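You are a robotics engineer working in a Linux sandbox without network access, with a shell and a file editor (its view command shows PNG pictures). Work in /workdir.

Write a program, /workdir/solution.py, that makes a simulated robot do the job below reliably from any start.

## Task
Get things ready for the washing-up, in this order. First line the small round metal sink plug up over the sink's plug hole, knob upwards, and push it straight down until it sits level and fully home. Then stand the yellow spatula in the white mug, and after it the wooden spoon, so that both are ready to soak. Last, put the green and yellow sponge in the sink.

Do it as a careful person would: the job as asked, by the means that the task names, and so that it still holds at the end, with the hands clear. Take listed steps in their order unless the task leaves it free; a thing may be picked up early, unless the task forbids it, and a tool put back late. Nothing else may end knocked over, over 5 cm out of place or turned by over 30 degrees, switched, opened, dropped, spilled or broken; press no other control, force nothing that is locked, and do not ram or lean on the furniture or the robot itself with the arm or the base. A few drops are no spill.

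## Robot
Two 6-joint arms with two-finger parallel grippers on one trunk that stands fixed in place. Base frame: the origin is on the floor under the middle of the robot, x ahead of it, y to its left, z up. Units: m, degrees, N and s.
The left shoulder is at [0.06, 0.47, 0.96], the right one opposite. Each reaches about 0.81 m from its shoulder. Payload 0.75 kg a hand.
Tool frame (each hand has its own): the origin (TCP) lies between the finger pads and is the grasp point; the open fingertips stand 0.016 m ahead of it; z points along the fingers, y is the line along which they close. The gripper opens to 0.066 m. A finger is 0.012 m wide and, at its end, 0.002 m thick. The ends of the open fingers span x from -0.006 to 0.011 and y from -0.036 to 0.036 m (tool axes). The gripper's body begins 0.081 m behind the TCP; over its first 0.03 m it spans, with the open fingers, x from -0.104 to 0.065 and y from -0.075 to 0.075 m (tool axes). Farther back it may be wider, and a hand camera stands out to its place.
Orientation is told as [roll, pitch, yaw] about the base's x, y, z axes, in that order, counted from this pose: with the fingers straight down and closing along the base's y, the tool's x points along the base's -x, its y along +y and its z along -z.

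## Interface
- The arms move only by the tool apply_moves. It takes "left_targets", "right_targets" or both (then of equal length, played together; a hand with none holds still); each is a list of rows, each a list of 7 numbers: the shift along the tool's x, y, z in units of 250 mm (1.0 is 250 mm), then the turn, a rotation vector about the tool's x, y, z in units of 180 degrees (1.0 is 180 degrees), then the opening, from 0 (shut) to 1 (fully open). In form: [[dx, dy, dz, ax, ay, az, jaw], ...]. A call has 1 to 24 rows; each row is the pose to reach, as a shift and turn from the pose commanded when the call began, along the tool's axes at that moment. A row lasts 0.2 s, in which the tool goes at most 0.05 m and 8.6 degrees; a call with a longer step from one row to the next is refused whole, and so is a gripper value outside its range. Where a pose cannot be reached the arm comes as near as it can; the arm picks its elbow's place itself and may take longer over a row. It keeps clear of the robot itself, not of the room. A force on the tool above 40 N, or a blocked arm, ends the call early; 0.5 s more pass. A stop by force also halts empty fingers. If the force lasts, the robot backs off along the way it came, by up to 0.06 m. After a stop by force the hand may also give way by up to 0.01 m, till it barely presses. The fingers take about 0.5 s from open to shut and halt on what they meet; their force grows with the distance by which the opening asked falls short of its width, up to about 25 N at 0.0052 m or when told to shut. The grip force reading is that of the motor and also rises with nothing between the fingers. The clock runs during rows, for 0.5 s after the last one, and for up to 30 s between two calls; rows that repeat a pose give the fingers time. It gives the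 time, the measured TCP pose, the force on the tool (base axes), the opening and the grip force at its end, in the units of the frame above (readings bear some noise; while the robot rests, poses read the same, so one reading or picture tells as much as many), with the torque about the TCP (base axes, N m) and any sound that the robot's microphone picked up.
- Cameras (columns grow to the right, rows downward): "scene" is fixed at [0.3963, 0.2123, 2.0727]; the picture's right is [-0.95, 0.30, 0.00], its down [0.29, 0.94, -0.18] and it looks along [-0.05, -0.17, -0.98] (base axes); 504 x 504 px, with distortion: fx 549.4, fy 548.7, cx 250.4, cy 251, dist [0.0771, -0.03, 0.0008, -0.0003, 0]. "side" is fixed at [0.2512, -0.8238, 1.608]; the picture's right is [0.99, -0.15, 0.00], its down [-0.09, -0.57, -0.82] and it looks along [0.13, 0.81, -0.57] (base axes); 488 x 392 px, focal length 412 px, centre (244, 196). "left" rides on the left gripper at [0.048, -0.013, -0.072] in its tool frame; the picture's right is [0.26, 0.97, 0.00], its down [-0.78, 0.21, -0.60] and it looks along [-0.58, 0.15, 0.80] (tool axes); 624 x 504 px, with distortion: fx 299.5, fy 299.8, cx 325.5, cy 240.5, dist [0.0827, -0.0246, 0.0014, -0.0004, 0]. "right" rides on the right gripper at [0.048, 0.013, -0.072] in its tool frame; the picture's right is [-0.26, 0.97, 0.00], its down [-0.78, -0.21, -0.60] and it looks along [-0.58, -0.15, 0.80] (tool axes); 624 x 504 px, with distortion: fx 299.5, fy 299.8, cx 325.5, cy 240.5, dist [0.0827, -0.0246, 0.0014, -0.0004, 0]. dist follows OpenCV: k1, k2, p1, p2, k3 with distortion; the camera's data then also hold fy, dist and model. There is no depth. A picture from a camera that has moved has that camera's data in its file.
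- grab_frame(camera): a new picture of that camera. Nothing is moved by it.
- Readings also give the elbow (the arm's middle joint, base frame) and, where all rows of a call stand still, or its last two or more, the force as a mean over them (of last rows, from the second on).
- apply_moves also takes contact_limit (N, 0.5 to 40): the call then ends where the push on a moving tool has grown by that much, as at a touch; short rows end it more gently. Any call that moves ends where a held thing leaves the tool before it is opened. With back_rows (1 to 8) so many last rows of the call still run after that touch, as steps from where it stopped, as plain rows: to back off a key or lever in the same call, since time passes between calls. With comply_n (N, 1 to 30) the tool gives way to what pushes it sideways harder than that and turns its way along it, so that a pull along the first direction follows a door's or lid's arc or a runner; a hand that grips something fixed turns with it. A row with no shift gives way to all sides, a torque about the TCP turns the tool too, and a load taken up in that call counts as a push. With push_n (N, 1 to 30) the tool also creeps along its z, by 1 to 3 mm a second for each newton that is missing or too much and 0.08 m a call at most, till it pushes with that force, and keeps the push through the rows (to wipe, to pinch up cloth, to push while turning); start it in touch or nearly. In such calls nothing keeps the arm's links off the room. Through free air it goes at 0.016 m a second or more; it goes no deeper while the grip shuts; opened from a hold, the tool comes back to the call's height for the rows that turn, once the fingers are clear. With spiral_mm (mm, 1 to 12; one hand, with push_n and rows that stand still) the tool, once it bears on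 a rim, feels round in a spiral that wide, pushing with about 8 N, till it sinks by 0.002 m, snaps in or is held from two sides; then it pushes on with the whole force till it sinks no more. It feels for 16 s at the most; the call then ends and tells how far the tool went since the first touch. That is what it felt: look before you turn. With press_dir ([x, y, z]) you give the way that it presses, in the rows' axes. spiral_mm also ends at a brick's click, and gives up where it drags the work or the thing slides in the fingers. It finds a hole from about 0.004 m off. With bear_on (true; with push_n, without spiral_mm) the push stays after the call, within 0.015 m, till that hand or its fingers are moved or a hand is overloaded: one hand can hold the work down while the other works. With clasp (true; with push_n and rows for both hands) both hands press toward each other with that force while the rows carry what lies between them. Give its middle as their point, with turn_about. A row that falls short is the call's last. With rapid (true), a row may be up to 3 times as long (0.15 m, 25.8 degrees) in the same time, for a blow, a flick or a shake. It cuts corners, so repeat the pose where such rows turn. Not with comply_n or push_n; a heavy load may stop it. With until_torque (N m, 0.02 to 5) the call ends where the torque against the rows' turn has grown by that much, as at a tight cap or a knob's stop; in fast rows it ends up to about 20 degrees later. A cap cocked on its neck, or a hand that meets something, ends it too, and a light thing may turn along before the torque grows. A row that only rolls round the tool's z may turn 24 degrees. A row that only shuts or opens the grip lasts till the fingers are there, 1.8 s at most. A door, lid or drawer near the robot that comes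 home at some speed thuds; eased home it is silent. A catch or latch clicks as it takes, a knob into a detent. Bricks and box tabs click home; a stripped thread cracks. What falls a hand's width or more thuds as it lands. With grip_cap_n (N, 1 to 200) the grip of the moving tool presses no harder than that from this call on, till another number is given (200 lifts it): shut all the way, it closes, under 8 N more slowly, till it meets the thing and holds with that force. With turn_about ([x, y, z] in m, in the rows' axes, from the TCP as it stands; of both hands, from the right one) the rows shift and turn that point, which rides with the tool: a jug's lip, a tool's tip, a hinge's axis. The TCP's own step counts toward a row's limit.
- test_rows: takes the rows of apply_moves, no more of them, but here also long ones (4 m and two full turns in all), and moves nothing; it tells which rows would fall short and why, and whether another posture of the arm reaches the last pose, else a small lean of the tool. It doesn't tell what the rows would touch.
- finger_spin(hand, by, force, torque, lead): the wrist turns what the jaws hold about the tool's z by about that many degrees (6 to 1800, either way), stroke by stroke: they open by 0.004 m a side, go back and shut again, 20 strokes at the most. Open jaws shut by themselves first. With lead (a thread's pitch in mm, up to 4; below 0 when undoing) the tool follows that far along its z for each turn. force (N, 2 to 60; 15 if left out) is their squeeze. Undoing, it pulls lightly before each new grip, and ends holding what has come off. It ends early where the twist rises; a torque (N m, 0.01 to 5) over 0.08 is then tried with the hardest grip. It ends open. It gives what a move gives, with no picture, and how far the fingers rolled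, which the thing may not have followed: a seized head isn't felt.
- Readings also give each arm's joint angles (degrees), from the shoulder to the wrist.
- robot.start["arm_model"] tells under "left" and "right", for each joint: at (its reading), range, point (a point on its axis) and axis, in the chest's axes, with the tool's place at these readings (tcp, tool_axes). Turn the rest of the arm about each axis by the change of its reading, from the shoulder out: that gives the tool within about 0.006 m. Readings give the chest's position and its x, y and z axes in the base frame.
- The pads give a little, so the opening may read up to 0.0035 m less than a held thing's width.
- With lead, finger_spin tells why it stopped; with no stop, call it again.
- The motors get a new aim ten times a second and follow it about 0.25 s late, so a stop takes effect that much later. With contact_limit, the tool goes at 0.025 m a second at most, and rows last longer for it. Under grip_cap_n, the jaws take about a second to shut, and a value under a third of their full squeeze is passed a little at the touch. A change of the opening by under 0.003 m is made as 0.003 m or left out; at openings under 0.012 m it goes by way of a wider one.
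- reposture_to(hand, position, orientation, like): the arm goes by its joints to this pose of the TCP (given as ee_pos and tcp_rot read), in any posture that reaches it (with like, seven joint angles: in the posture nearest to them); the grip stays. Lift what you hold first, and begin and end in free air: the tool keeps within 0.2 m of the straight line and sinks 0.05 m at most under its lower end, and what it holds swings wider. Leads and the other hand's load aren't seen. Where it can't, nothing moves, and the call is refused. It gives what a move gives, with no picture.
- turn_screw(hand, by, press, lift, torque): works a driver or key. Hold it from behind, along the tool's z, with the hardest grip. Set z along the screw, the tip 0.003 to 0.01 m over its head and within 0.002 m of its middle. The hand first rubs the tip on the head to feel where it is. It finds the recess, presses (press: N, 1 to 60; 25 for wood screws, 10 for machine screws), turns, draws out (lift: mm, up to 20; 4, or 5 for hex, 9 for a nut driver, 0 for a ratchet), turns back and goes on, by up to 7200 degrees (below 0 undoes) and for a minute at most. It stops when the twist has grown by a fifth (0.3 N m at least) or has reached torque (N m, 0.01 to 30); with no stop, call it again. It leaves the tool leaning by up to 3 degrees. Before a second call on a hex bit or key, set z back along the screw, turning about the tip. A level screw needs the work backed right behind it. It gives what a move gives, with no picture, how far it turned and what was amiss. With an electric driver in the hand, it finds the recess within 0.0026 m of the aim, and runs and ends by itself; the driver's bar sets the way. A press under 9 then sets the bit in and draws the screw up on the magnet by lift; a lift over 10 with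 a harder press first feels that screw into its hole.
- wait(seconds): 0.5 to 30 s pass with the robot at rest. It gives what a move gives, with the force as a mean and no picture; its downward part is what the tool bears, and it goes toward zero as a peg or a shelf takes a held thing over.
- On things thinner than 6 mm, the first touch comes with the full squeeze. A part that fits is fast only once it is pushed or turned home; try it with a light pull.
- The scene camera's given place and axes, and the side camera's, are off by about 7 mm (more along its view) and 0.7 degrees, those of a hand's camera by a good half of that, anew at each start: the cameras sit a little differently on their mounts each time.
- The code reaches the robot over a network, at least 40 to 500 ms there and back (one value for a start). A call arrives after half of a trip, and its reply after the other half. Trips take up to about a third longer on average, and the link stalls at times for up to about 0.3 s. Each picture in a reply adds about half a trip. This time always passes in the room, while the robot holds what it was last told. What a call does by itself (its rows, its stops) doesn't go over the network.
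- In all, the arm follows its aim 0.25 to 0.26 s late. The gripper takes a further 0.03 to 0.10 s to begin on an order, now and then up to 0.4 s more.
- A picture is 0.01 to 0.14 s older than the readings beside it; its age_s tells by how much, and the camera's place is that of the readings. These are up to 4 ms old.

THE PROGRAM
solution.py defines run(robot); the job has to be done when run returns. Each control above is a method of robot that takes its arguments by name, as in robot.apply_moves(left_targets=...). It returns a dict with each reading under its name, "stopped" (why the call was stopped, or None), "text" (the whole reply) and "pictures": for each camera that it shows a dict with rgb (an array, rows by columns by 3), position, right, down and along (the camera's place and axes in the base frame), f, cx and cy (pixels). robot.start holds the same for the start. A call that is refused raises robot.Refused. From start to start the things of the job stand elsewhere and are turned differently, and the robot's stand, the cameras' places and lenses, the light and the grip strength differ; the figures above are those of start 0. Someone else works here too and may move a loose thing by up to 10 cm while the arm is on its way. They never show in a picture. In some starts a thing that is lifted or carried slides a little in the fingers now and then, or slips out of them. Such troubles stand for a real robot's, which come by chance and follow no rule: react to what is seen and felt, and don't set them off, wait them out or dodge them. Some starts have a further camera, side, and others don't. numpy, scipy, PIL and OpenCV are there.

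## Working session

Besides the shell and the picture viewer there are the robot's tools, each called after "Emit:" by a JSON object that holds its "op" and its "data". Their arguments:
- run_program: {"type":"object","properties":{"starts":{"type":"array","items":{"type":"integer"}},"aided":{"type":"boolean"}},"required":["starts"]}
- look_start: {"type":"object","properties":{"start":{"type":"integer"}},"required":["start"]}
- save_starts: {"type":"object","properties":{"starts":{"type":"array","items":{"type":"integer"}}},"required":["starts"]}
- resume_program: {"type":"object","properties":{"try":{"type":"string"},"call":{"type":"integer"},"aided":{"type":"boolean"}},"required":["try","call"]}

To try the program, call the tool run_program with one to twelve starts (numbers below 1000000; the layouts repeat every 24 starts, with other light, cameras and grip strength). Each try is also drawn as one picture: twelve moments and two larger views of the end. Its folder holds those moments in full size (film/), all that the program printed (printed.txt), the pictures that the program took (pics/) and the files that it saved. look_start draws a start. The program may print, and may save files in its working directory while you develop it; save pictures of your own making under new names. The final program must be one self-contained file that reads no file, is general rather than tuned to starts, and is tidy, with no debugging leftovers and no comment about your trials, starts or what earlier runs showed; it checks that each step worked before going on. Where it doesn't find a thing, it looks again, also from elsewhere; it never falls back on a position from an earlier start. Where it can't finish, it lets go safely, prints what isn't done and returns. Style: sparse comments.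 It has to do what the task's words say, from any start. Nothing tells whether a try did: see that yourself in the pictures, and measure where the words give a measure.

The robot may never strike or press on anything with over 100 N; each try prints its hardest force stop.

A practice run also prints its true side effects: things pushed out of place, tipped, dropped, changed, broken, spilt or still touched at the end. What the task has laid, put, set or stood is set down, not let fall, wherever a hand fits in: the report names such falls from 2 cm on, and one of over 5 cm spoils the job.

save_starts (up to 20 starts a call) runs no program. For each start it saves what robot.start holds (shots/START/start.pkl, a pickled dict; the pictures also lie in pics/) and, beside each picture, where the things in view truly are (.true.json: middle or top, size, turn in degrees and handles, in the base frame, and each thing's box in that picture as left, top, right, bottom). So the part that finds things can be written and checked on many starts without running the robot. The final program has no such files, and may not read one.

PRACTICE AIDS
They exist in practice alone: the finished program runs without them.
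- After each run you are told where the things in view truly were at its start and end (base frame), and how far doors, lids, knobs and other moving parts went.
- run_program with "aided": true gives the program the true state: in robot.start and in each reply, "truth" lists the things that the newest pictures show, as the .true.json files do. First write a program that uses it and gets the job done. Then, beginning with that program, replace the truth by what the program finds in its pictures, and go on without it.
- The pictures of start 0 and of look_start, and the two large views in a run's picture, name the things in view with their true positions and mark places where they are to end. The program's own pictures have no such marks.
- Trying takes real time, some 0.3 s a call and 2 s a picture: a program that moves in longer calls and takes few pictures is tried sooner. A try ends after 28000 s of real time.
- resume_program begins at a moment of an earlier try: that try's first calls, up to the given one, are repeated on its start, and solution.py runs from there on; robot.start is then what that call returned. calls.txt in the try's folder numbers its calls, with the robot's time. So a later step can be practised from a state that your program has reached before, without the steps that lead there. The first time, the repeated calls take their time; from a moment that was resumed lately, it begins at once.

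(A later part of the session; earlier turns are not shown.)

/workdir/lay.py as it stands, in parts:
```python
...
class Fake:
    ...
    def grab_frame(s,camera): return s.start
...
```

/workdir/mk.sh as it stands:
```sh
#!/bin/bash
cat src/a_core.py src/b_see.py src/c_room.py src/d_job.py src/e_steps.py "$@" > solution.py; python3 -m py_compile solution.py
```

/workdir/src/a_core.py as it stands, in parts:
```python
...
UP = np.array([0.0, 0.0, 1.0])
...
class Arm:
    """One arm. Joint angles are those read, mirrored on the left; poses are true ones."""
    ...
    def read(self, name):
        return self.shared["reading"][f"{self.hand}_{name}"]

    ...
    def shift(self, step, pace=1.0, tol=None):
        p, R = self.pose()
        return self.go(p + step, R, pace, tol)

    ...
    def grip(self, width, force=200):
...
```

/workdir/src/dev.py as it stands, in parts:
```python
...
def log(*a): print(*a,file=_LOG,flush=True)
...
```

Emit:
{"op": "run_program", "data": {"starts": [19,23,0,4,5,6,7,9], "aided": true}}

```text
start 19: the program ran to its end; ended at 463 s after 293 calls; force stops 0; side effects: sponge was dropped, not set down; sponge was let fall 6 cm into its place; picture: runs/025_start19/film.png
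truly, at the start (base frame, m): plug middle [0.391, -0.117, 0.925], turned -180.0 degrees; kitchen sink plug hole top [0.673, -0.16, 0.74], turned -90.0 degrees; spatula middle [0.45, 0.318, 0.913], turned -90.0 degrees; mug middle [0.546, 0.303, 0.957], turned -173.0 degrees; wooden spoon middle [0.383, 0.145, 0.918], turned -93.0 degrees; sponge middle [0.379, -0.307, 0.93]; sink bowl inside top [0.643, -0.16, 0.74], turned -90.0 degrees; milk pan middle [0.464, -0.782, 1.007], turned 160.0 degrees
truly, at the end (base frame, m): plug middle [0.674, -0.159, 0.753], turned 169.0 degrees; kitchen sink plug hole top [0.673, -0.16, 0.74], turned -90.0 degrees; spatula middle [0.599, 0.303, 1.013], turned -4.0 degrees; mug middle [0.546, 0.303, 0.957], turned -173.0 degrees; wooden spoon middle [0.516, 0.3, 1.061], turned 6.0 degrees; sponge middle [0.41, -0.252, 0.93]; sink bowl inside top [0.643, -0.16, 0.74], turned -90.0 degrees; milk pan middle [0.464, -0.782, 1.007], turned 160.0 degrees
truly, parts that move: kettle switch turns from 0 (shut) to 14 (open) degrees: 0 at the start, 0 to 0 on the way, 0 at the end; top kitchen unit drawer slides from 0 (shut) to 475 (open) mm: 0 at the start, 0 to 0 on the way, 0 at the end; tap spout turns from 0 (shut) to 60 (open) degrees: 0 at the start, 0 to 0 on the way, 0 at the end; tap lever turns from 0 (shut) to 40 (open) degrees: 0 at the start, 0 to 0 on the way, 0 at the end; second kitchen unit drawer slides from 0 (shut) to 475 (open) mm: 0 at the start, 0 to 0 on the way, 0 at the end; kitchen unit sink cupboard door turns from 0 (shut) to 94 (open) degrees: 0 at the start, 0 to 0 on the way, 0 at the end; kettle lid turns from 0 (shut) to 82 (open) degrees: -0 at the start, -0 to -0 on the way, -0 at the end;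 third kitchen unit drawer slides from 0 (shut) to 475 (open) mm: 0 at the start, 0 to 0 on the way, 0 at the end
Stopped: the sponge is not in the sink
Not done: sponge in the sink

start 23: the program ran to its end; ended at 208 s after 116 calls; force stops 0; side effects: none; picture: runs/025_start23/film.png
truly, at the start (base frame, m): plug middle [0.323, -0.215, 0.923], turned 25.0 degrees; kitchen sink plug hole top [0.623, -0.211, 0.74], turned -90.0 degrees; spatula middle [0.37, 0.269, 0.913], turned -99.0 degrees; mug middle [0.48, 0.318, 0.957], turned 66.0 degrees; wooden spoon middle [0.406, 0.078, 0.918], turned 176.0 degrees; sponge middle [0.33, -0.396, 0.926]; sink bowl inside top [0.593, -0.211, 0.74], turned -90.0 degrees; kettle lid middle [0.671, 0.264, 1.125], turned to -0.0 degrees (shut 0.0, open 82.0); kettle switch middle [0.573, 0.212, 0.948], turned to 0.0 degrees (shut 0.0, open 14.0)
truly, at the end (base frame, m): plug middle [0.622, -0.211, 0.753], turned 4.0 degrees; kitchen sink plug hole top [0.623, -0.211, 0.74], turned -90.0 degrees; spatula middle [0.503, 0.304, 1.003], turned 2.0 degrees; mug middle [0.48, 0.318, 0.957], turned 66.0 degrees; wooden spoon middle [0.5, 0.095, 0.918], turned 176.0 degrees; sponge middle [0.33, -0.396, 0.926]; sink bowl inside top [0.593, -0.211, 0.74], turned -90.0 degrees; milk pan middle [0.414, -0.832, 1.007], turned 160.0 degrees
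truly, parts that move: kettle lid turns from 0 (shut) to 82 (open) degrees: -0 at the start, -0 to -0 on the way, -0 at the end; kettle switch turns from 0 (shut) to 14 (open) degrees: 0 at the start, 0 to 0 on the way, 0 at the end; top kitchen unit drawer slides from 0 (shut) to 475 (open) mm: 0 at the start, 0 to 0 on the way, 0 at the end; tap spout turns from 0 (shut) to 60 (open) degrees: 0 at the start, 0 to 0 on the way, 0 at the end; tap lever turns from 0 (shut) to 40 (open) degrees: 0 at the start, 0 to 0 on the way, 0 at the end; second kitchen unit drawer slides from 0 (shut) to 475 (open) mm: 0 at the start, 0 to 0 on the way, 0 at the end; kitchen unit sink cupboard door turns from 0 (shut) to 94 (open) degrees: 0 at the start, 0 to 0 on the way, 0 at the end
Stopped: there is no room to take hold of the spoon
Not done: wooden spoon in the mug, sponge in the sink

start 0: the program ran to its end; ended at 288 s after 166 calls; force stops 0; side effects: none; picture: runs/025_start0/film.png
truly, at the start (base frame, m): plug middle [0.339, -0.052, 0.925], turned 3.0 degrees; kitchen sink plug hole top [0.623, -0.21, 0.74], turned -90.0 degrees; spatula middle [0.4, 0.268, 0.913], turned -90.0 degrees; mug middle [0.5, 0.264, 0.957], turned 60.0 degrees; wooden spoon middle [0.33, 0.15, 0.918], turned -90.0 degrees; sponge middle [0.318, -0.344, 0.927]; sink bowl inside top [0.593, -0.21, 0.74], turned -90.0 degrees; kettle lid middle [0.671, 0.265, 1.125], turned to -0.0 degrees (shut 0.0, open 82.0); kettle switch middle [0.573, 0.213, 0.948], turned to 0.0 degrees (shut 0.0, open 14.0)
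truly, at the end (base frame, m): plug middle [0.62, -0.213, 0.753], turned -26.0 degrees; kitchen sink plug hole top [0.623, -0.21, 0.74], turned -90.0 degrees; spatula middle [0.552, 0.299, 1.009], turned -3.0 degrees; mug middle [0.526, 0.316, 0.957], turned 61.0 degrees; wooden spoon middle [0.48, 0.297, 1.065], turned 10.0 degrees; sponge middle [0.526, -0.266, 0.773]; sink bowl inside top [0.593, -0.21, 0.74], turned -90.0 degrees; milk pan middle [0.414, -0.832, 1.007], turned 160.0 degrees
truly, parts that move: kettle lid turns from 0 (shut) to 82 (open) degrees: -0 at the start, -0 to -0 on the way, -0 at the end; kettle switch turns from 0 (shut) to 14 (open) degrees: 0 at the start, 0 to 0 on the way, 0 at the end; top kitchen unit drawer slides from 0 (shut) to 475 (open) mm: 0 at the start, 0 to 0 on the way, 0 at the end; tap spout turns from 0 (shut) to 60 (open) degrees: 0 at the start, 0 to 0 on the way, 0 at the end; tap lever turns from 0 (shut) to 40 (open) degrees: 0 at the start, 0 to 0 on the way, 0 at the end; second kitchen unit drawer slides from 0 (shut) to 475 (open) mm: 0 at the start, 0 to 0 on the way, 0 at the end; kitchen unit sink cupboard door turns from 0 (shut) to 94 (open) degrees: 0 at the start, 0 to 0 on the way, 0 at the end; third kitchen unit drawer slides from 0 (shut) to 475 (open) mm: 0 at the start, 0 to 0 on the way, 0 at the end
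All done.

start 4: the program ran to its end; ended at 403 s after 260 calls; force stops 0; side effects: none; picture: runs/025_start4/film.png
truly, at the start (base frame, m): plug middle [0.312, -0.074, 0.923], turned -29.0 degrees; kitchen sink plug hole top [0.623, -0.211, 0.74], turned -90.0 degrees; spatula middle [0.433, 0.269, 0.913], turned -64.0 degrees; mug middle [0.461, 0.054, 0.957], turned -145.0 degrees; wooden spoon middle [0.33, 0.15, 0.918], turned -90.0 degrees; sponge middle [0.336, -0.297, 0.927]; sink bowl inside top [0.593, -0.211, 0.74], turned -90.0 degrees; kettle lid middle [0.671, 0.264, 1.125], turned to -0.0 degrees (shut 0.0, open 82.0); kettle switch middle [0.573, 0.212, 0.948], turned to 0.0 degrees (shut 0.0, open 14.0); tap spout middle [0.75, -0.211, 1.182], turned to 0.0 degrees (shut 0.0, open 60.0)
truly, at the end (base frame, m): plug middle [0.624, -0.21, 0.753], turned -51.0 degrees; kitchen sink plug hole top [0.623, -0.211, 0.74], turned -90.0 degrees; spatula middle [0.507, 0.049, 1.01], turned -28.0 degrees; mug middle [0.461, 0.054, 0.957], turned -145.0 degrees; wooden spoon middle [0.441, 0.073, 1.065], turned -8.0 degrees; sponge middle [0.526, -0.156, 0.773]; sink bowl inside top [0.593, -0.211, 0.74], turned -90.0 degrees; milk pan middle [0.414, -0.832, 1.007], turned 160.0 degrees
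truly, parts that move: kettle lid turns from 0 (shut) to 82 (open) degrees: -0 at the start, -0 to -0 on the way, -0 at the end; kettle switch turns from 0 (shut) to 14 (open) degrees: 0 at the start, 0 to 0 on the way, 0 at the end; tap spout turns from 0 (shut) to 60 (open) degrees: 0 at the start, 0 to 0 on the way, 0 at the end; top kitchen unit drawer slides from 0 (shut) to 475 (open) mm: 0 at the start, 0 to 0 on the way, 0 at the end; tap lever turns from 0 (shut) to 40 (open) degrees: 0 at the start, 0 to 0 on the way, 0 at the end; second kitchen unit drawer slides from 0 (shut) to 475 (open) mm: 0 at the start, 0 to 0 on the way, 0 at the end; kitchen unit sink cupboard door turns from 0 (shut) to 94 (open) degrees: 0 at the start, 0 to 0 on the way, 0 at the end
All done.

start 5: the program ran to its end; ended at 298 s after 167 calls; force stops 0; side effects: none; picture: runs/025_start5/film.png
truly, at the start (base frame, m): plug middle [0.379, -0.117, 0.923], turned 116.0 degrees; kitchen sink plug hole top [0.673, -0.26, 0.74], turned -90.0 degrees; spatula middle [0.45, 0.218, 0.913], turned -90.0 degrees; mug middle [0.559, 0.163, 0.957], turned -105.0 degrees; wooden spoon middle [0.356, 0.115, 0.918], turned -89.0 degrees; sponge middle [0.365, -0.292, 0.926]; sink bowl inside top [0.643, -0.26, 0.74], turned -90.0 degrees
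truly, at the end (base frame, m): plug middle [0.677, -0.261, 0.753], turned 92.0 degrees; kitchen sink plug hole top [0.673, -0.26, 0.74], turned -90.0 degrees; spatula middle [0.597, 0.174, 1.01], turned -11.0 degrees; mug middle [0.558, 0.163, 0.957], turned -105.0 degrees; wooden spoon middle [0.528, 0.182, 1.065], turned 0.0 degrees; sponge middle [0.578, -0.308, 0.773]; sink bowl inside top [0.643, -0.26, 0.74], turned -90.0 degrees
truly, parts that move: kettle switch turns from 0 (shut) to 14 (open) degrees: 0 at the start, 0 to 0 on the way, 0 at the end; top kitchen unit drawer slides from 0 (shut) to 475 (open) mm: 0 at the start, 0 to 0 on the way, 0 at the end; kettle lid turns from 0 (shut) to 82 (open) degrees: -0 at the start, -0 to -0 on the way, -0 at the end; tap spout turns from 0 (shut) to 60 (open) degrees: 0 at the start, 0 to 0 on the way, 0 at the end; tap lever turns from 0 (shut) to 40 (open) degrees: 0 at the start, 0 to 0 on the way, 0 at the end; second kitchen unit drawer slides from 0 (shut) to 475 (open) mm: 0 at the start, 0 to 0 on the way, 0 at the end; kitchen unit sink cupboard door turns from 0 (shut) to 94 (open) degrees: 0 at the start, 0 to 0 on the way, 0 at the end
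All done.

start 6: the program ran to its end; ended at 346 s after 220 calls; force stops 0; side effects: none; picture: runs/025_start6/film.png
truly, at the start (base frame, m): plug middle [0.321, -0.132, 0.923], turned -112.0 degrees; kitchen sink plug hole top [0.623, -0.261, 0.74], turned -90.0 degrees; spatula middle [0.383, 0.299, 0.913], turned -9.0 degrees; mug middle [0.477, 0.099, 0.957], turned 87.0 degrees; wooden spoon middle [0.366, 0.083, 0.918], turned -81.0 degrees; sponge middle [0.323, -0.26, 0.926]; sink bowl inside top [0.593, -0.261, 0.74], turned -90.0 degrees
truly, at the end (base frame, m): plug middle [0.622, -0.26, 0.753], turned -157.0 degrees; kitchen sink plug hole top [0.623, -0.261, 0.74], turned -90.0 degrees; spatula middle [0.509, 0.065, 1.01], turned -23.0 degrees; mug middle [0.478, 0.096, 0.957], turned 88.0 degrees; wooden spoon middle [0.443, 0.086, 1.065], turned -14.0 degrees; sponge middle [0.525, -0.311, 0.773]; sink bowl inside top [0.593, -0.261, 0.74], turned -90.0 degrees
truly, parts that move: kettle switch turns from 0 (shut) to 14 (open) degrees: 0 at the start, 0 to 0 on the way, 0 at the end; top kitchen unit drawer slides from 0 (shut) to 475 (open) mm: 0 at the start, 0 to 0 on the way, 0 at the end; kettle lid turns from 0 (shut) to 82 (open) degrees: -0 at the start, -0 to -0 on the way, -0 at the end; tap spout turns from 0 (shut) to 60 (open) degrees: 0 at the start, 0 to 0 on the way, 0 at the end; tap lever turns from 0 (shut) to 40 (open) degrees: 0 at the start, 0 to 0 on the way, 0 at the end; second kitchen unit drawer slides from 0 (shut) to 475 (open) mm: 0 at the start, 0 to 0 on the way, 0 at the end; wall cupboard light button slides from 0 (shut) to 2 (open) mm: -0 at the start, -0 to -0 on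 the way, -0 at the end
All done.

start 7: the program ran to its end; ended at 346 s after 204 calls; force stops 1, the hardest at 40 N; side effects: none; picture: runs/025_start7/film.png
truly, at the start (base frame, m): plug middle [0.284, -0.058, 0.923], turned -133.0 degrees; kitchen sink plug hole top [0.573, -0.21, 0.74], turned -90.0 degrees; spatula middle [0.352, 0.223, 0.913], turned -81.0 degrees; mug middle [0.46, 0.241, 0.957], turned -81.0 degrees; wooden spoon middle [0.259, 0.208, 0.918], turned -89.0 degrees; sponge middle [0.271, -0.322, 0.926]; sink bowl inside top [0.543, -0.21, 0.74], turned -90.0 degrees; kettle lid middle [0.621, 0.265, 1.125], turned to -0.0 degrees (shut 0.0, open 82.0); kettle switch middle [0.523, 0.213, 0.948], turned to 0.0 degrees (shut 0.0, open 14.0); kettle middle [0.62, 0.237, 1.024], turned -90.0 degrees; milk pan middle [0.364, -0.832, 1.007], turned 160.0 degrees; kettle base middle [0.62, 0.268, 0.921], turned -90.0 degrees
truly, at the end (base frame, m): plug middle [0.57, -0.21, 0.753], turned -166.0 degrees; kitchen sink plug hole top [0.573, -0.21, 0.74], turned -90.0 degrees; spatula middle [0.49, 0.251, 1.01], turned -14.0 degrees; mug middle [0.46, 0.241, 0.957], turned -81.0 degrees; wooden spoon middle [0.422, 0.256, 1.065], turned 14.0 degrees; sponge middle [0.482, -0.152, 0.773]; sink bowl inside top [0.543, -0.21, 0.74], turned -90.0 degrees; milk pan middle [0.364, -0.832, 1.007], turned 160.0 degrees; kettle switch middle [0.523, 0.213, 0.948], turned to 0.0 degrees (shut 0.0, open 14.0); kettle lid middle [0.621, 0.265, 1.125], turned to -0.0 degrees (shut 0.0, open 82.0)
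truly, parts that move: kettle lid turns from 0 (shut) to 82 (open) degrees: -0 at the start, -0 to -0 on the way, -0 at the end; kettle switch turns from 0 (shut) to 14 (open) degrees: 0 at the start, 0 to 0 on the way, 0 at the end; top kitchen unit drawer slides from 0 (shut) to 475 (open) mm: 0 at the start, 0 to 0 on the way, 0 at the end; tap spout turns from 0 (shut) to 60 (open) degrees: 0 at the start, 0 to 0 on the way, 0 at the end; tap lever turns from 0 (shut) to 40 (open) degrees: 0 at the start, 0 to 0 on the way, 0 at the end; second kitchen unit drawer slides from 0 (shut) to 475 (open) mm: 0 at the start, 0 to 0 on the way, 0 at the end; kitchen unit sink cupboard door turns from 0 (shut) to 94 (open) degrees: 0 at the start, 0 to 0 on the way, 0 at the end; third kitchen unit drawer slides from 0 (shut) to 475 (open) mm: 0 at the start, 0 to 0 on the way, 0 at the end
All done.

start 9: the program ran to its end; ended at 307 s after 180 calls; force stops 0; side effects: none; picture: runs/025_start9/film.png
truly, at the start (base frame, m): plug middle [0.383, -0.074, 0.923], turned 56.0 degrees; kitchen sink plug hole top [0.673, -0.21, 0.74], turned -90.0 degrees; spatula middle [0.457, 0.241, 0.913], turned 95.0 degrees; mug middle [0.557, 0.066, 0.957], turned -106.0 degrees; wooden spoon middle [0.365, 0.151, 0.918], turned 93.0 degrees; sponge middle [0.368, -0.332, 0.926]; sink bowl inside top [0.643, -0.21, 0.74], turned -90.0 degrees
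truly, at the end (base frame, m): plug middle [0.674, -0.211, 0.753], turned 26.0 degrees; kitchen sink plug hole top [0.673, -0.21, 0.74], turned -90.0 degrees; spatula middle [0.596, 0.071, 1.009], turned -19.0 degrees; mug middle [0.558, 0.064, 0.957], turned -109.0 degrees; wooden spoon middle [0.528, 0.083, 1.065], turned 13.0 degrees; sponge middle [0.575, -0.152, 0.773]; sink bowl inside top [0.643, -0.21, 0.74], turned -90.0 degrees; milk pan middle [0.464, -0.832, 1.007], turned 160.0 degrees
truly, parts that move: kettle switch turns from 0 (shut) to 14 (open) degrees: 0 at the start, 0 to 0 on the way, 0 at the end; top kitchen unit drawer slides from 0 (shut) to 475 (open) mm: 0 at the start, 0 to 0 on the way, 0 at the end; tap spout turns from 0 (shut) to 60 (open) degrees: 0 at the start, 0 to 0 on the way, 0 at the end; tap lever turns from 0 (shut) to 40 (open) degrees: 0 at the start, 0 to 0 on the way, 0 at the end; second kitchen unit drawer slides from 0 (shut) to 475 (open) mm: 0 at the start, 0 to 0 on the way, 0 at the end; kitchen unit sink cupboard door turns from 0 (shut) to 94 (open) degrees: 0 at the start, 0 to 0 on the way, 0 at the end; kettle lid turns from 0 (shut) to 82 (open) degrees: -0 at the start, -0 to -0 on the way, -0 at the end; wall cupboard light button slides from 0 (shut) to 2 (open) mm: -0 at the start, -0 to -0 on the way, -0 at the end
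All done.
```

```bash
cd /workdir; cat > sm.sh <<'E'
#!/bin/bash
# key events of a run
grep -n -E "STOP|  (pick|seat|insert|stands|choose|grip) |confirm => FAILED|\| |plug_offset" runs/$1/log.txt | grep -v -E "grip (left|right) \(0\.0[2-5]" | cut -c1-${2:-130}
E
chmod +x sm.sh; for s in 4 6 7; do echo == $s; ./sm.sh 025_start$s | sed 's/  */ /g' | grep -v -E "choose" | cut -c1-90; done
```

```text
== 4
75: grip right (0, 200) -> 0.0197 force 23.1
77: pick => True
92: plug_offset [ 0.6338 -0.2077 0.7414] [-3. -0.2 0. ]
99: plug_offset [ 0.6339 -0.2074 0.7416] [3.5 1.4 0. ]
106: plug_offset [ 0.6338 -0.2075 0.7415] [-0.2 0.2 0. ]
111: seat => True
116: plug_offset [ 0.6332 -0.2081 0.7427] [-3.8 -2.6 0. ]
129: grip right (0, 200) -> 0.019 force 22.9
131: pick => True
145: plug_offset [ 0.634 -0.2075 0.7415] [-2.7 -0.2 0. ]
154: plug_offset [ 0.6338 -0.2075 0.7414] [1.9 1.9 0. ]
161: plug_offset [ 0.6338 -0.2077 0.7414] [-2.3 -0.8 0. ]
168: plug_offset [ 0.6336 -0.2077 0.7415] [2.3 0.9 0. ]
176: plug_offset [ 0.634 -0.2076 0.7415] [-2.7 -0.2 0. ]
181: seat => True
186: plug_offset [ 0.6333 -0.208 0.7428] [-0.1 0.8 0. ]
222: grip left (0, 200) -> 0.0119 force 23.0
223: | stopped in row 6 (left hand): the held thing left the tool; the commanded pose is n
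224: STOP left 188.5 stopped in row 6 (left hand): the held thing left the tool; the comma
226: pick => FAILED
258: grip left (0, 200) -> 0.0119 force 22.9
260: pick => True
267: | stopped in row 5 (left hand): the held thing left the tool; the commanded pose is n
268: STOP left 218.2 stopped in row 5 (left hand): the held thing left the tool; the comma
270: insert => FAILED
301: grip left (0, 200) -> 0.0119 force 23.3
303: pick => True
343: insert => True
349: stands => True
380: grip left (0, 200) -> 0.0105 force 23.3
382: pick => True
418: insert => True
425: stands => True
468: grip right (0, 12) -> 0.0221 force 10.1
470: pick => True
== 6
69: grip right (0, 200) -> 0.0196 force 29.1
71: pick => True
85: plug_offset [ 0.6277 -0.2618 0.7426] [-1.5 0.2 0. ]
90: seat => True
95: plug_offset [ 0.6276 -0.262 0.7442] [-0.7 -0.6 0. ]
130: grip left (0, 200) -> 0.0112 force 29.4
132: pick => True
189: insert => True
195: stands => True
227: grip left (0, 200) -> 0.0104 force 29.0
229: pick => True
236: | stopped in row 13 (left hand): the held thing left the tool; the commanded pose is 
237: STOP left 203.6 stopped in row 13 (left hand): the held thing left the tool; the comm
239: insert => FAILED
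272: grip left (0, 200) -> 0.0104 force 28.4
274: pick => True
283: | stopped in row 5 (left hand): the held thing left the tool; the commanded pose is n
284: STOP left 229.8 stopped in row 5 (left hand): the held thing left the tool; the comma
286: insert => FAILED
319: grip left (0, 200) -> 0.0104 force 29.2
321: pick => True
363: insert => True
370: stands => True
413: grip right (0, 12) -> 0.0216 force 10.4
415: pick => True
== 7
76: grip right (0, 200) -> 0.0196 force 26.4
78: pick => True
92: plug_offset [ 0.5716 -0.2034 0.7415] [-2.3 -0.5 0. ]
99: plug_offset [ 0.5718 -0.2035 0.7413] [ 0.4 -1.8 0. ]
104: seat => True
109: plug_offset [ 0.5716 -0.2038 0.7438] [-0.5 -4.1 0. ]
121: grip right (0, 200) -> 0.0196 force 26.1
123: pick => True
137: plug_offset [ 0.5716 -0.2036 0.7416] [-2.3 -0.5 0. ]
143: plug_offset [ 0.5716 -0.2035 0.7417] [-3. -0.3 0. ]
150: plug_offset [ 0.5719 -0.2038 0.7414] [-0.5 -0.1 0. ]
155: seat => True
160: plug_offset [ 0.5714 -0.2036 0.7437] [-2.7 -1. 0. ]
195: grip left (0, 200) -> 0.0118 force 25.9
197: pick => True
232: insert => True
238: stands => True
264: | stopped in row 1 (left hand): the force on the tool passed its limit at 40 N (the r
265: STOP left 247.8 stopped in row 1 (left hand): the force on the tool passed its limit 
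266: grip left (0, 200) -> 0.0104 force 26.1
268: pick => True
308: insert => True
316: stands => True
359: grip right (0, 12) -> 0.0199 force 10.5
361: pick => True
```

```bash
cd /workdir; n=$(grep -n "choose sponge" runs/025_start19/log.txt | head -1 | cut -d: -f1); tail -n +$n runs/025_start19/log.txt | grep -v -E "search|refine|route|confirm => True" | sed 's/  */ /g; s/err.* F / F /' | cut -c1-120 | head -90
```

```text
 choose sponge cost 0.0 p [-0. -0.002 0.0214] tilt 12 yaw 0 open 0.066
 mv r 267.6 n 14 to [ 0.3597 -0.2965 1.0595]  F [11 8 5] w 0.0659 
 view 50 right t 268.6 fixed True tcp [ 0.3595 -0.2963 1.0598] innov [-0.2 0.2 0.3] [-0. 0.1 -0.1]
 mv r 271.0 n 4 to [ 0.3717 -0.3038 1.0037]  F [1 2 8] w 0.0659 
 view 51 right t 272.1 fixed False tcp [ 0.3717 -0.3038 1.0029] innov [ 0. -0. -0.8] [-0. 0. -0.]
 mv r 274.0 n 2 to [ 0.3741 -0.312 0.9678]  F [-1 0 5] w 0.0659 
 view 52 right t 275.1 fixed False tcp [ 0.3742 -0.312 0.9666] innov [ 0.1 -0. -1.2] [-0.1 0.2 0.1]
 mv r 276.6 n 1 to [ 0.3785 -0.3166 0.9467]  F [ 1 2 10] w 0.0659 
 mv r 277.7 n 1 to [ 0.3779 -0.3169 0.9435]  F [ 1 -2 8] w 0.0661 
 mv r 278.9 n 1 to [ 0.3793 -0.3195 0.9275]  F [-2 -1 5] w 0.0659 
 grip right (0, 12) -> 0.0236 force 9.1
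 mv r 287.4 n 3 to [ 0.3789 -0.3213 0.964 ]  F [ 4 2 -19] w 0.0202 
 pick => True
 | stopped in row 6 (right hand): the held thing left the tool; the commanded pose is now the measured one
 STOP right 290.3 stopped in row 6 (right hand): the held thing left the tool; the commanded pose is now the measured on
 mv r 290.3 n 23 to [ 0.4411 -0.2878 1.0627]  F [2 2 1] w 0.0 stopped in row 6 (right hand): the held thing left the too
 TRUE sponge (0.388, -0.267, 0.929) None None
 view 53 scene
 spot => True
 choose sponge cost 0.0 p [-0. -0.002 0.0214] tilt 12 yaw 0 open 0.066
 mv r 297.2 n 30 to [ 0.3826 -0.305 1.0603]  F [-15 -6 -8] w 0.0661 
 view 54 right t 298.2 fixed True tcp [ 0.3829 -0.3054 1.0599] innov [ 0.3 -0.4 -0.4] [ 0.3 -0.2 0.1]
 mv r 300.6 n 4 to [ 0.3856 -0.2912 1.0013]  F [2 0 7] w 0.0661 
 view 55 right t 301.6 fixed False tcp [ 0.3854 -0.2913 1.0008] innov [-0.2 -0.1 -0.5] [-0. 0.1 0. ]
 mv r 303.4 n 2 to [ 0.3922 -0.2844 0.9674]  F [4 0 6] w 0.0661 
 view 56 right t 304.4 fixed False tcp [ 0.392 -0.2843 0.967 ] innov [-0.2 0.1 -0.4] [-0. 0.1 0. ]
 mv r 306.2 n 1 to [ 0.3921 -0.2777 0.9466]  F [ 4 0 10] w 0.0661 
 mv r 307.3 n 1 to [ 0.391 -0.2776 0.9424]  F [ 6 2 10] w 0.0661 
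 mv r 308.6 n 1 to [ 0.3907 -0.2752 0.9286]  F [3 1 6] w 0.0661 
 grip right (0, 12) -> 0.0378 force 9.1
 mv r 316.3 n 3 to [ 0.3919 -0.2764 0.9631]  F [ 3 0 -17] w 0.0346 
 pick => True
 | stopped in row 5 (right hand): the held thing left the tool; the commanded pose is now the measured one
 STOP right 318.7 stopped in row 5 (right hand): the held thing left the tool; the commanded pose is now the measured on
 mv r 318.7 n 39 to [ 0.4053 -0.2772 1.0633]  F [ 4 -1 -12] w 0.0185 stopped in row 5 (right hand): the held thing left 
 mv r 323.8 n 30 to [ 0.5718 -0.2148 0.8127]  F [5 3 5] w 0.0 
 TRUE sponge (0.438, -0.34, 0.931) None None
 view 57 scene
 spot => FAILED
 mv r 329.2 n 22 to [ 0.2376 -0.5215 1.1165]  F [10 0 8] w 0.0 
 view 58 scene
 spot => True
 choose sponge cost 0.0 p [-0. -0.002 0.0214] tilt 12 yaw 0 open 0.066
 mv r 336.8 n 29 to [ 0.4227 -0.371 1.0608]  F [-16 -4 -7] w 0.0661 
 view 59 right t 337.9 fixed True tcp [ 0.423 -0.3704 1.0619] innov [0.3 0.6 1.1] [-0.2 -0. 0. ]
 mv r 340.3 n 4 to [ 0.4306 -0.3587 1.0005]  F [-1 -2 3] w 0.0661 
 view 60 right t 341.4 fixed False tcp [ 0.4306 -0.3588 0.9998] innov [ 0. -0.1 -0.7] [-0. 0.1 -0. ]
 mv r 343.1 n 2 to [ 0.4361 -0.3554 0.9692]  F [-2 -1 3] w 0.0661 
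 view 61 right t 344.1 fixed False tcp [ 0.4362 -0.355 0.9682] innov [ 0.1 0.4 -1. ] [-0. 0.1 -0.1]
 mv r 345.9 n 1 to [ 0.4413 -0.3498 0.9472]  F [4 0 9] w 0.0661 
 mv r 347.1 n 1 to [ 0.4403 -0.3497 0.9424]  F [6 4 9] w 0.0661 
 mv r 348.2 n 1 to [ 0.4417 -0.3501 0.9288]  F [4 1 7] w 0.0661 
 grip right (0, 12) -> 0.0509 force 8.7
 mv r 353.4 n 3 to [ 0.4407 -0.3489 0.9664]  F [ -1 2 -14] w 0.0356 
 pick => True
 | stopped in row 5 (right hand): the held thing left the tool; the commanded pose is now the measured one
 STOP right 355.8 stopped in row 5 (right hand): the held thing left the tool; the commanded pose is now the measured on
 mv r 355.8 n 35 to [ 0.4521 -0.3428 1.0794]  F [19 6 8] w 0.0108 stopped in row 5 (right hand): the held thing left the
 mv r 359.9 n 26 to [ 0.5712 -0.2235 0.8095]  F [6 1 5] w 0.0 
 TRUE sponge (0.388, -0.335, 0.929) None None
 view 62 scene
 spot => FAILED
 mv r 365.4 n 21 to [ 0.2376 -0.5203 1.1197]  F [10 0 8] w 0.0 
 view 63 scene
 spot => True
 choose sponge cost 0.0 p [-0. -0.002 0.0214] tilt 12 yaw 0 open 0.066
 mv r 371.1 n 11 to [ 0.3617 -0.3342 1.0615]  F [-11 -6 -6] w 0.0659 
 view 64 right t 372.2 fixed True tcp [ 0.3618 -0.3333 1.0618] innov [0.1 0.8 0.3] [-0.1 -0. -0. ]
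 mv r 374.5 n 4 to [ 0.3768 -0.3383 1.0019]  F [1 2 6] w 0.0659 
 view 65 right t 375.6 fixed False tcp [ 0.3767 -0.3384 1.0016] innov [-0.1 -0.1 -0.3] [ 0. -0. -0.]
 mv r 377.3 n 2 to [ 0.381 -0.3453 0.968 ]  F [1 2 7] w 0.0659 
 view 66 right t 378.4 fixed False tcp [ 0.3812 -0.3454 0.9672] innov [ 0.1 -0.1 -0.8] [-0. 0.1 -0. ]
 mv r 380.1 n 1 to [ 0.389 -0.3448 0.9458]  F [ 2 1 10] w 0.0661 
 mv r 381.3 n 1 to [ 0.3891 -0.3454 0.9432]  F [13 3 5] w 0.0661 
 mv r 382.6 n 1 to [ 0.3892 -0.3465 0.9306]  F [ 2 1 14] w 0.0655 
 grip right (0, 12) -> 0.022 force 9.7
 mv r 390.2 n 3 to [ 0.3891 -0.3483 0.964 ]  F [ 4 1 -18] w 0.0207 
 pick => True
 | heard: thud
 | stopped in row 6 (right hand): the held thing left the tool; the commanded pose is now the measured one
 STOP right 393.1 stopped in row 6 (right hand): the held thing left the tool; the commanded pose is now the measured on
 mv r 393.1 n 22 to [ 0.4312 -0.3247 1.0729]  F [-2 0 -2] w 0.0 stopped in row 6 (right hand): the held thing left the t
 TRUE sponge (0.443, -0.262, 0.93) None None
 view 67 scene
 spot => True
 choose sponge cost 1.0 p [ 0.0023 -0.002 0.0212] tilt 4 yaw 0 open 0.066
 mv r 397.4 n 3 to [ 0.4148 -0.2706 1.0596]  F [-13 -10 -9] w 0.0661 
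 view 68 right t 398.4 fixed True tcp [ 0.4147 -0.2707 1.0593] innov [-0.1 -0.1 -0.3] [ 0.1 -0. 0. ]
 mv r 400.8 n 3 to [ 0.4275 -0.2724 1.0016]  F [3 3 8] w 0.0661 
 view 69 right t 401.9 fixed False tcp [ 0.4273 -0.2725 1.0008] innov [-0.2 -0.1 -0.8] [-0. 0.1 -0. ]
```

View /workdir/runs/025_start19/film.png

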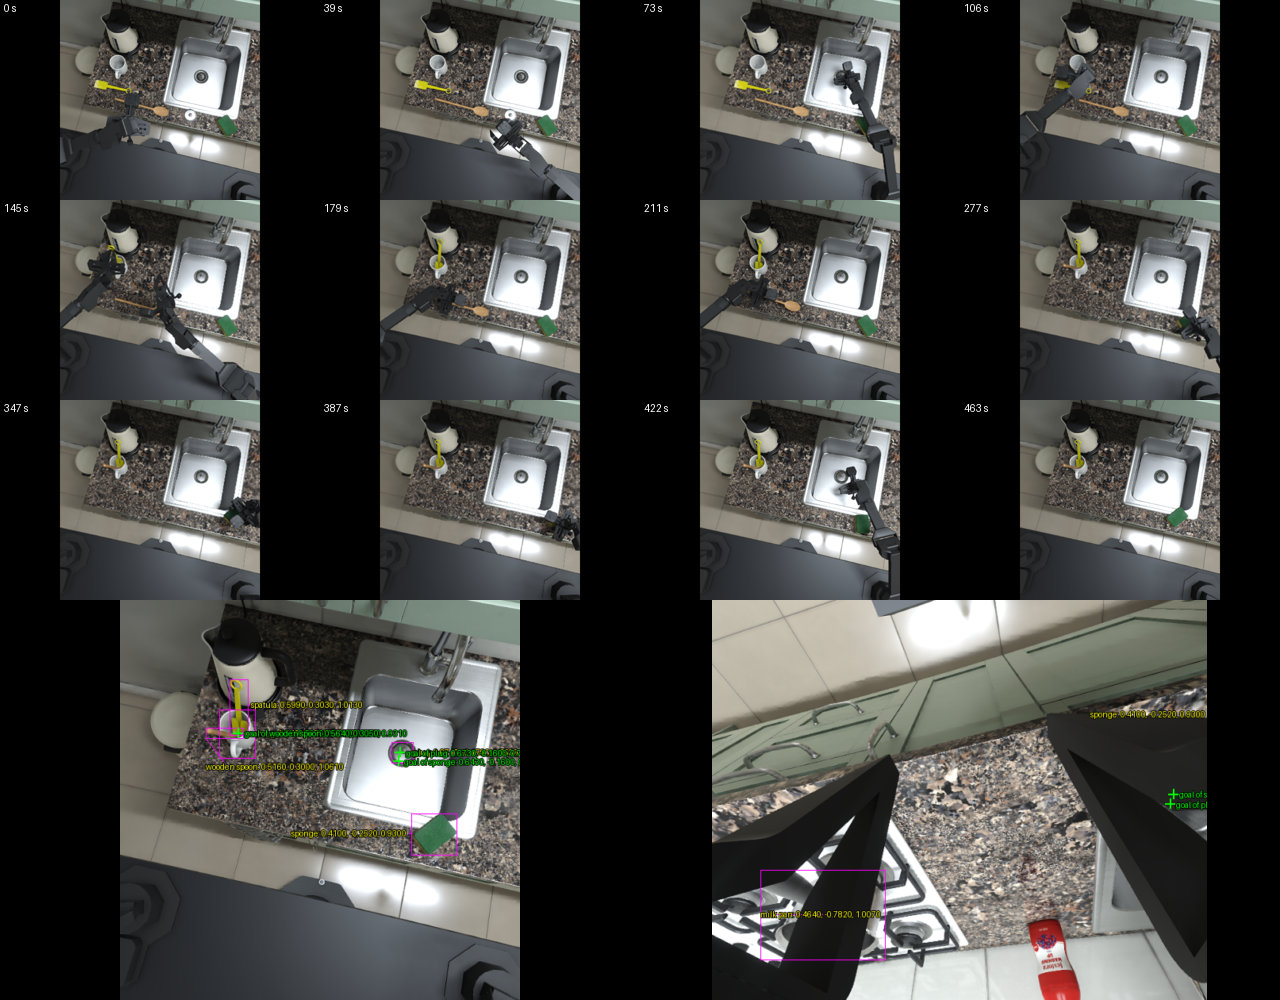

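```bash
cd /workdir; n=$(grep -n "view 69" runs/025_start19/log.txt | head -1 | cut -d: -f1); tail -n +$n runs/025_start19/log.txt | grep -E "TRUE|grip|heard|left the too|n [13] to.* 0\.9[2367]" | grep -v -E "STOP|\| stop" | sed 's/  */ /g; s/err.* F / F /' | cut -c1-100; for s in 4 6; do echo == $s; grep -B6 -A8 "STOP" runs/025_start$s/log.txt | grep -E "TRUE|grip|heard|mv" | sed 's/  */ /g; s/err.* F / F /' | cut -c1-100; done; echo; sed -n 255,268p runs/025_start7/log.txt | sed 's/  */ /g'| cut -c1-140; tail -32 runs/025_start23/log.txt | grep -v -E "route|view" | sed 's/  */ /g'| cut -c1-100; ls runs/025_start19/film runs/025_start19/pics | tr '\n' ' ' | cut -c1-400
```

```text
 mv r 410.0 n 1 to [ 0.446 -0.2708 0.9322]  F [-8 -4 3] w 0.0661 
 grip right (0, 12) -> 0.0329 force 8.9
 mv r 417.2 n 3 to [ 0.4459 -0.2756 0.9634]  F [ 2 0 -12] w 0.0266 
 mv r 419.0 n 28 to [ 0.4533 -0.2714 1.0761]  F [20 12 9] w 0.0083 stopped in row 5 (right hand): th
 TRUE sponge (0.381, -0.283, 0.93) None None
 mv r 439.4 n 1 to [ 0.3789 -0.2928 0.9279]  F [-2 0 4] w 0.0661 
 grip right (0, 12) -> 0.0218 force 9.3
 mv r 448.6 n 3 to [ 0.3794 -0.2964 0.9628]  F [ 5 0 -19] w 0.02 
 | heard: thud
 mv r 451.3 n 22 to [ 0.4368 -0.2639 1.0609]  F [ 0 0 -2] w 0.0002 stopped in row 6 (right hand): th
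 TRUE sponge (0.41, -0.252, 0.93) None None
== 4
 mv l 182.8 n 1 to [0.4571 0.2424 0.9392]  F [ 17 -14 1] w 0.036 
 mv l 184.1 n 1 to [0.4601 0.2415 0.9284]  F [11 -8 13] w 0.036 
 grip left (0, 200) -> 0.0119 force 23.0
 mv l 188.5 n 3 to [0.4603 0.2414 0.9709]  F [-10 8 -5] w 0.0 stopped in row 6 (left hand): the held
 TRUE spatula (0.435, 0.265, 0.913) -64.0 0
 mv l 193.5 n 41 to [0.239 0.5186 1.1205]  F [9 1 6] w 0.0 
 mv l 218.2 n 99 to [0.3965 0.2744 1.1044]  F [-4 4 -3] w 0.0 stopped in row 5 (left hand): the held
 TRUE spatula (0.406, 0.263, 0.913) -61.0 0
== 6
 mv l 203.6 n 31 to [0.4318 0.0881 1.1258]  F [-1 0 -1] w 0.0 stopped in row 13 (left hand): the hel
 TRUE spatula (0.503, 0.067, 1.003) -28.0 55
 TRUE wooden spoon (0.413, 0.069, 0.918) -93.0 1
 mv l 229.8 n 31 to [0.404 0.1293 1.0469]  F [ 5 -5 4] w 0.0 stopped in row 5 (left hand): the held 
 TRUE wooden spoon (0.396, 0.117, 0.918) -78.0 13
 mv l 234.3 n 13 to [0.2398 0.5188 1.1192]  F [10 2 6] w 0.0 

 refine spoon [0.2577 0.2153 0.9101] -89 fits 0.61 seen 0.55
 confirm => True
 mv l 242.5 n 5 to [0.2565 0.2383 0.9622] err [-0.6 -0.9 -1.8] 0.2 q [-39 -17 130 -27 50 60] F [2 1 8] w 0.0357 
 view 38 left t 243.8 fixed False tcp [0.2557 0.2379 0.9616] innov [-0.8 -0.5 -0.7] [ 0.1 -0. -0.1]
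 search spoon 0.60 [0.2572 0.2068 0.91 ] -89
 refine spoon [0.257 0.2101 0.9093] -89 fits 0.84 seen 0.68
 confirm => True
 mv l 245.6 n 1 to [0.2562 0.2354 0.9412] err [-0.4 1.2 1.2] 0.3 q [-39 -14 132 -28 46 62] F [3 0 7] w 0.0357 
 mv l 246.9 n 1 to [0.2572 0.2338 0.9293] err [ 0.5 -0.2 2.3] 0.5 q [-39 -13 134 -29 43 64] F [ 3 3 16] w 0.036 
 | stopped in row 1 (left hand): the force on the tool passed its limit at 40 N (the readings are from after the stop); the commanded pose i
 STOP left 247.8 stopped in row 1 (left hand): the force on the tool passed its limit at 40 N (the readings are from after the stop); the co
 grip left (0, 200) -> 0.0104 force 26.1
 mv l 252.0 n 3 to [0.2559 0.233 0.9786] err [ 1.8 -0.2 4. ] 0.4 q [-40 -18 128 -26 52 58] F [ 2 0 -10] w 0.0103 
 pick => True
 search mug 0.61 [0.4654 0.3228 0.91 ] 0
 refine mug [0.4653 0.3234 0.91 ] 0 fits 0.97 seen 0.90
 spot => True
 choose spoon cost 2.2 p [-0.0171 0. 0.016 ] tilt 0 yaw 0 open 0.036
 grip left (0.036,) -> 0.0359 force 0.1
 mv l 192.6 n 19 to [0.4166 0.0975 1.0035] err [ 3.6 -1.1 2.4] 0.7 q [-48 43 34 3 104 133] F [-15 16
 search spoon 0.74 [0.3874 0.0996 0.91 ] 175
 refine spoon [0.3924 0.1001 0.9114] 175 fits 0.60 seen 0.73
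 confirm => True
 mv l 196.5 n 2 to [0.4096 0.0994 0.9597] err [ 0.1 0.9 -2.2] 0.5 q [-48 40 48 3 94 133] F [ 22 -22 
 TRUE wooden spoon (0.5, 0.095, 0.918) 176.0 0
 search spoon 0.05 [0.4119 0.1016 0.91 ] 169
 refine spoon [0.4151 0.1022 0.9098] 173 fits 0.12 seen 0.56
 confirm => FAILED
 search spoon 0.26 [0.2659 0.1506 0.91 ] -12
 spot => FAILED
 pick => FAILED
 search spoon 0.56 [0.4879 0.1146 0.91 ] 176
 refine spoon [0.4884 0.1161 0.91 ] 175 fits 0.95 seen 0.70
 spot => True
 search mug 0.72 [0.4653 0.3234 0.91 ] 0
 refine mug [0.4651 0.3235 0.91 ] 0 fits 0.97 seen 1.00
 spot => True
 mv l 207.8 n 33 to [0.2393 0.5203 1.1221] err [-0.7 0.3 2.1] 0.5 q [ 4 -30 107 3 105 0] F [9 0 7] w
cpu 28.181660332
runs/025_start19/film: 00_0s.png 01_39s.png 02_73s.png 03_106s.png 04_145s.png 05_179s.png 06_211s.png 07_277s.png 08_347s.png 09_387s.png 10_422s.png 11_463s.png  runs/025_start19/pics: 000_left.json 000_left.png 000_right.json 000_right.png 000_scene.json 000_scene.png 000_side.json 000_side.png 005_scene.json 005_scene.png 009_right.json 009_right.png 013_right.json 013_right.png 017_right.json
```

```bash
cd /workdir; cat src/exp11.py | head -30; grep -n -E " 2(7[7-9]|8[0-9]|90)\.[0-9]" runs/025_start19/calls.txt | cut -c1-150; for r in runs/02[45]_*; do grep -A1 -E "grip right \(0, 12" $r/log.txt | head -2 | sed 's/  */ /g' | cut -c1-130 | tr '\n' ' '; echo $r; done
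```

```text
def run(robot):
    sh={'reading':robot.start}
    R=Arm.__new__(Arm); R.robot,R.hand,R.shared=robot,'right',sh
    R.side=-1;R.sign=np.ones(6);R.shoulder=np.array([0.06,-0.47,0.96]);R.lead=np.zeros(6);R.jaw=1.0;R.fixes=[];R.thing=None
    def tr():
        r=robot.grab_frame(camera='scene'); t=[t for t in r['truth'] if t['name']=='sponge']
        if not t: r=robot.grab_frame(camera='right'); t=[t for t in r['truth'] if t['name']=='sponge']
        return t[0]
    def yaw(t):
        c=np.array(t['corners']); d=[c[1]-c[0],c[2]-c[1]]; d=max(d,key=lambda v:norm(v[:2])); return bearing(d)%np.pi
    def go(p,E,pace=0.5,tol=None):
        for _ in range(3):
            if not R.go(p,E,pace,tol): break
    f=lambda h,d=0:(round((h['centre'][2]-0.926-d)*1000),round((h['top_z']-0.942-d)*1000))
    R.lead=np.array([0,1,1,0,0,0])*softness(R.q)[1]
    p0,E0=R.pose(); t0=tr(); base=p0-0.0014*np.array([1,-0.4,0])-at(t0['centre'],0); y0=yaw(t0); home=base+np.array([0.335,-0.15,0])
    for d in (0.006,-0.006,0.003,-0.009,0.009,-0.003,0.0045):
        t=tr(); E=rz(yaw(t)-y0)@E0; y=unit(at(E[:,1],0)); p=base+at(t['centre'],0)+d*y
        go(p+0.04*UP,E); go(p-0.003*UP,E,0.4,0.001); R.lower(p-0.040*UP,E,0.0); a=tr(); F=R.read('contact_force')[2]
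        R.jaw=0.0; s=R.call('apply_moves',right_targets=[[0]*7]*4,grip_cap_n=12)['stopped']; w=R.read('width')
        go(p+0.02*UP,E); b=tr(); pb=R.pose()[0]; w2=R.read('width')
        go(home+0.02*UP,E0); go(home-0.039*UP,E0,0.4); R.grip(OPEN); go(home+0.04*UP,E0); c=tr()
        print(d,'start',f(t),'down',f(a),np.round((np.array(a['centre'])-t['centre'])[:2]*1000),F,'w',w,w2,bool(s),'held',f(b,pb[2]-p[2]+0.04),'end',f(c),np.round((np.array(c['centre'])+base-home)[:2]*1000))
        if f(c)[0]>20 or f(c)[0]<0: break
        if f(c)[0]>10:
            y=unit(at(E0[:,1],0)); go(home+0.04*UP+0.012*y,E0); go(home+0.005*UP+0.012*y,E0); go(home+0.005*UP-0.005*y,E0); go(home+0.004*UP+0.05*y,E0,0.5); go(home+0.05*UP+0.05*y,E0)
179:179 277.7 s apply_moves
180:180 278.9 s apply_moves
181:181 282.8 s apply_moves
182:182 283.8 s apply_moves
183:183 284.7 s apply_moves
184:184 285.7 s apply_moves
185:185 287.4 s apply_moves
186:186 290.3 s apply_moves
187:187 290.4 s grab_frame
 grip right (0, 12) -> 0.0215 force 9.2  mv r 315.7 n 3 to [ 0.3598 -0.333 0.9711] err [-1.1 0.5 -2.1] 0.7 q [ 23 -7 116 6 62 -35] F [ 4 1 -6] w 0.0211  runs/024_start1
runs/024_start19
runs/024_start23
 grip right (0, 12) -> 0.02 force 10.4  mv r 308.5 n 3 to [ 0.309 -0.3545 0.9731] err [2.1 0.4 1.3] 0.4 q [ 16 -8 117 15 77 -109] F [ 0 0 -9] w 0.02  runs/024_start8
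 grip right (0, 12) -> 0.0224 force 10.4  mv r 273.3 n 3 to [ 0.3234 -0.3693 0.9724] err [-2. 2.9 -0.9] 0.3 q [ 26 -19 128 0 60 7] F [ 1 0 -10] w 0.0186  runs/025_start0
 grip right (0, 12) -> 0.0236 force 9.1  mv r 287.4 n 3 to [ 0.3789 -0.3213 0.964 ] err [ 0.5 -2.5 -8.5] 1.4 q [ 26 -5 115 1 59 -19] F [ 4 2 -19] w 0.0202  runs/025_start19
runs/025_start23
 grip right (0, 12) -> 0.0221 force 10.1  mv r 388.4 n 3 to [ 0.3465 -0.2983 0.9706] err [-1.8 0.2 -2. ] 0.9 q [ 23 -6 115 14 70 -74] F [ -1 1 -11] w 0.0197  runs/025_start4
 grip right (0, 12) -> 0.0204 force 10.1  mv r 282.7 n 3 to [ 0.368 -0.2845 0.9717] err [ 1.2 0.3 -0.2] 0.3 q [ 34 -6 114 -6 61 29] F [ 0 1 -8] w 0.0201  runs/025_start5
 grip right (0, 12) -> 0.0216 force 10.4  mv r 332.7 n 3 to [ 0.3299 -0.2651 0.9725] err [ 0.2 -0.9 -0.2] 0.6 q [ 33 -4 113 10 68 -78] F [ 2 0 -9] w 0.0204  runs/025_start6
 grip right (0, 12) -> 0.0199 force 10.5  mv r 329.2 n 3 to [ 0.2702 -0.3212 0.9751] err [ 0.9 -1.6 2.7] 0.3 q [ 26 -21 129 11 67 -63] F [ 3 2 -7] w 0.0198  runs/025_start7
 grip right (0, 12) -> 0.0238 force 9.4  mv r 291.1 n 3 to [ 0.3591 -0.3161 0.9702] err [-0.6 -1. -2.5] 0.8 q [ 16 -4 113 14 67 -75] F [ 2 1 -10] w 0.0205  runs/025_start9
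```

```bash
cd /workdir; cat > src/exp12.py <<'E'

def run(robot):
    sh={'reading':robot.start}
    R=Arm.__new__(Arm); R.robot,R.hand,R.shared=robot,'right',sh
    R.side=-1;R.sign=np.ones(6);R.shoulder=np.array([0.06,-0.47,0.96]);R.lead=np.zeros(6);R.jaw=1.0;R.fixes=[];R.thing=None
    def tr(tag):
        robot.grab_frame(camera='side'); r=robot.grab_frame(camera='right'); t=[t for t in r['truth'] if t['name']=='sponge']
        if t: t=t[0]; print(tag,R.read('ee_pos'),R.read('contact_force'),R.read('width'),t['centre'],t['top_z'],t.get('size'))
    tr('down')
    R.grip(0,12); tr('shut')
    for k in range(5):
        s=R.shift(0.022*UP,0.5); tr('up%d %s'%(k,bool(s)))
E
./mk.sh src/exp12.py
```

```text
(no output)
```

Emit:
{"op": "resume_program", "data": {"try": "025_start19", "call": 180, "aided": true}}

```text
start 19: the program ran to its end; ended at 295 s after 22 calls; force stops 0; side effects: sponge is still touched; picture: runs/026_start19/film.png
truly, at the start (base frame, m): plug middle [0.391, -0.117, 0.925], turned -180.0 degrees; kitchen sink plug hole top [0.673, -0.16, 0.74], turned -90.0 degrees; spatula middle [0.45, 0.318, 0.913], turned -90.0 degrees; mug middle [0.546, 0.303, 0.957], turned -173.0 degrees; wooden spoon middle [0.383, 0.145, 0.918], turned -93.0 degrees; sponge middle [0.379, -0.307, 0.93]; sink bowl inside top [0.643, -0.16, 0.74], turned -90.0 degrees; milk pan middle [0.464, -0.782, 1.007], turned 160.0 degrees
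truly, at the end (base frame, m): plug middle [0.674, -0.159, 0.753], turned 169.0 degrees; kitchen sink plug hole top [0.673, -0.16, 0.74], turned -90.0 degrees; spatula middle [0.599, 0.303, 1.013], turned -4.0 degrees; mug middle [0.546, 0.303, 0.957], turned -173.0 degrees; wooden spoon middle [0.516, 0.3, 1.061], turned 6.0 degrees; sponge middle [0.391, -0.307, 0.998]; sink bowl inside top [0.643, -0.16, 0.74], turned -90.0 degrees
truly, parts that move: kettle switch turns from 0 (shut) to 14 (open) degrees: 0 at the start, 0 to 0 on the way, 0 at the end; top kitchen unit drawer slides from 0 (shut) to 475 (open) mm: 0 at the start, 0 to 0 on the way, 0 at the end; tap spout turns from 0 (shut) to 60 (open) degrees: 0 at the start, 0 to 0 on the way, 0 at the end; tap lever turns from 0 (shut) to 40 (open) degrees: 0 at the start, 0 to 0 on the way, 0 at the end; second kitchen unit drawer slides from 0 (shut) to 475 (open) mm: 0 at the start, 0 to 0 on the way, 0 at the end; kitchen unit sink cupboard door turns from 0 (shut) to 94 (open) degrees: 0 at the start, 0 to 0 on the way, 0 at the end; kettle lid turns from 0 (shut) to 82 (open) degrees: -0 at the start, -0 to -0 on the way, -0 at the end; third kitchen unit drawer slides from 0 (shut) to 475 (open) mm: 0 at the start, 0 to 0 on the way, 0 at the end
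down [0.3785, -0.3078, 0.9281] [-1.1, -2.4, 4.5] 0.0659 [0.388, -0.307, 0.943] 0.978 None
shut [0.3775, -0.3073, 0.928] [-1.2, -0.2, 7.4] 0.0229 [0.389, -0.307, 0.944] 0.98 None
up0 False [0.377, -0.3102, 0.9414] [4.6, 1.2, -10.5] 0.0196 [0.389, -0.309, 0.955] 0.994 None
up1 False [0.3764, -0.3111, 0.9569] [4.9, 0.6, -17.5] 0.0196 [0.388, -0.309, 0.966] 1.01 None
up2 False [0.3756, -0.3119, 0.9739] [8.4, 1.4, -22.4] 0.0196 [0.388, -0.309, 0.978] 1.028 None
up3 False [0.3762, -0.3121, 0.991] [11.0, 4.0, -28.9] 0.0196 [0.389, -0.308, 0.989] 1.043 None
up4 False [0.3764, -0.3123, 1.0068] [12.6, 4.4, -35.2] 0.0198 [0.391, -0.307, 0.998] 1.055 None
```

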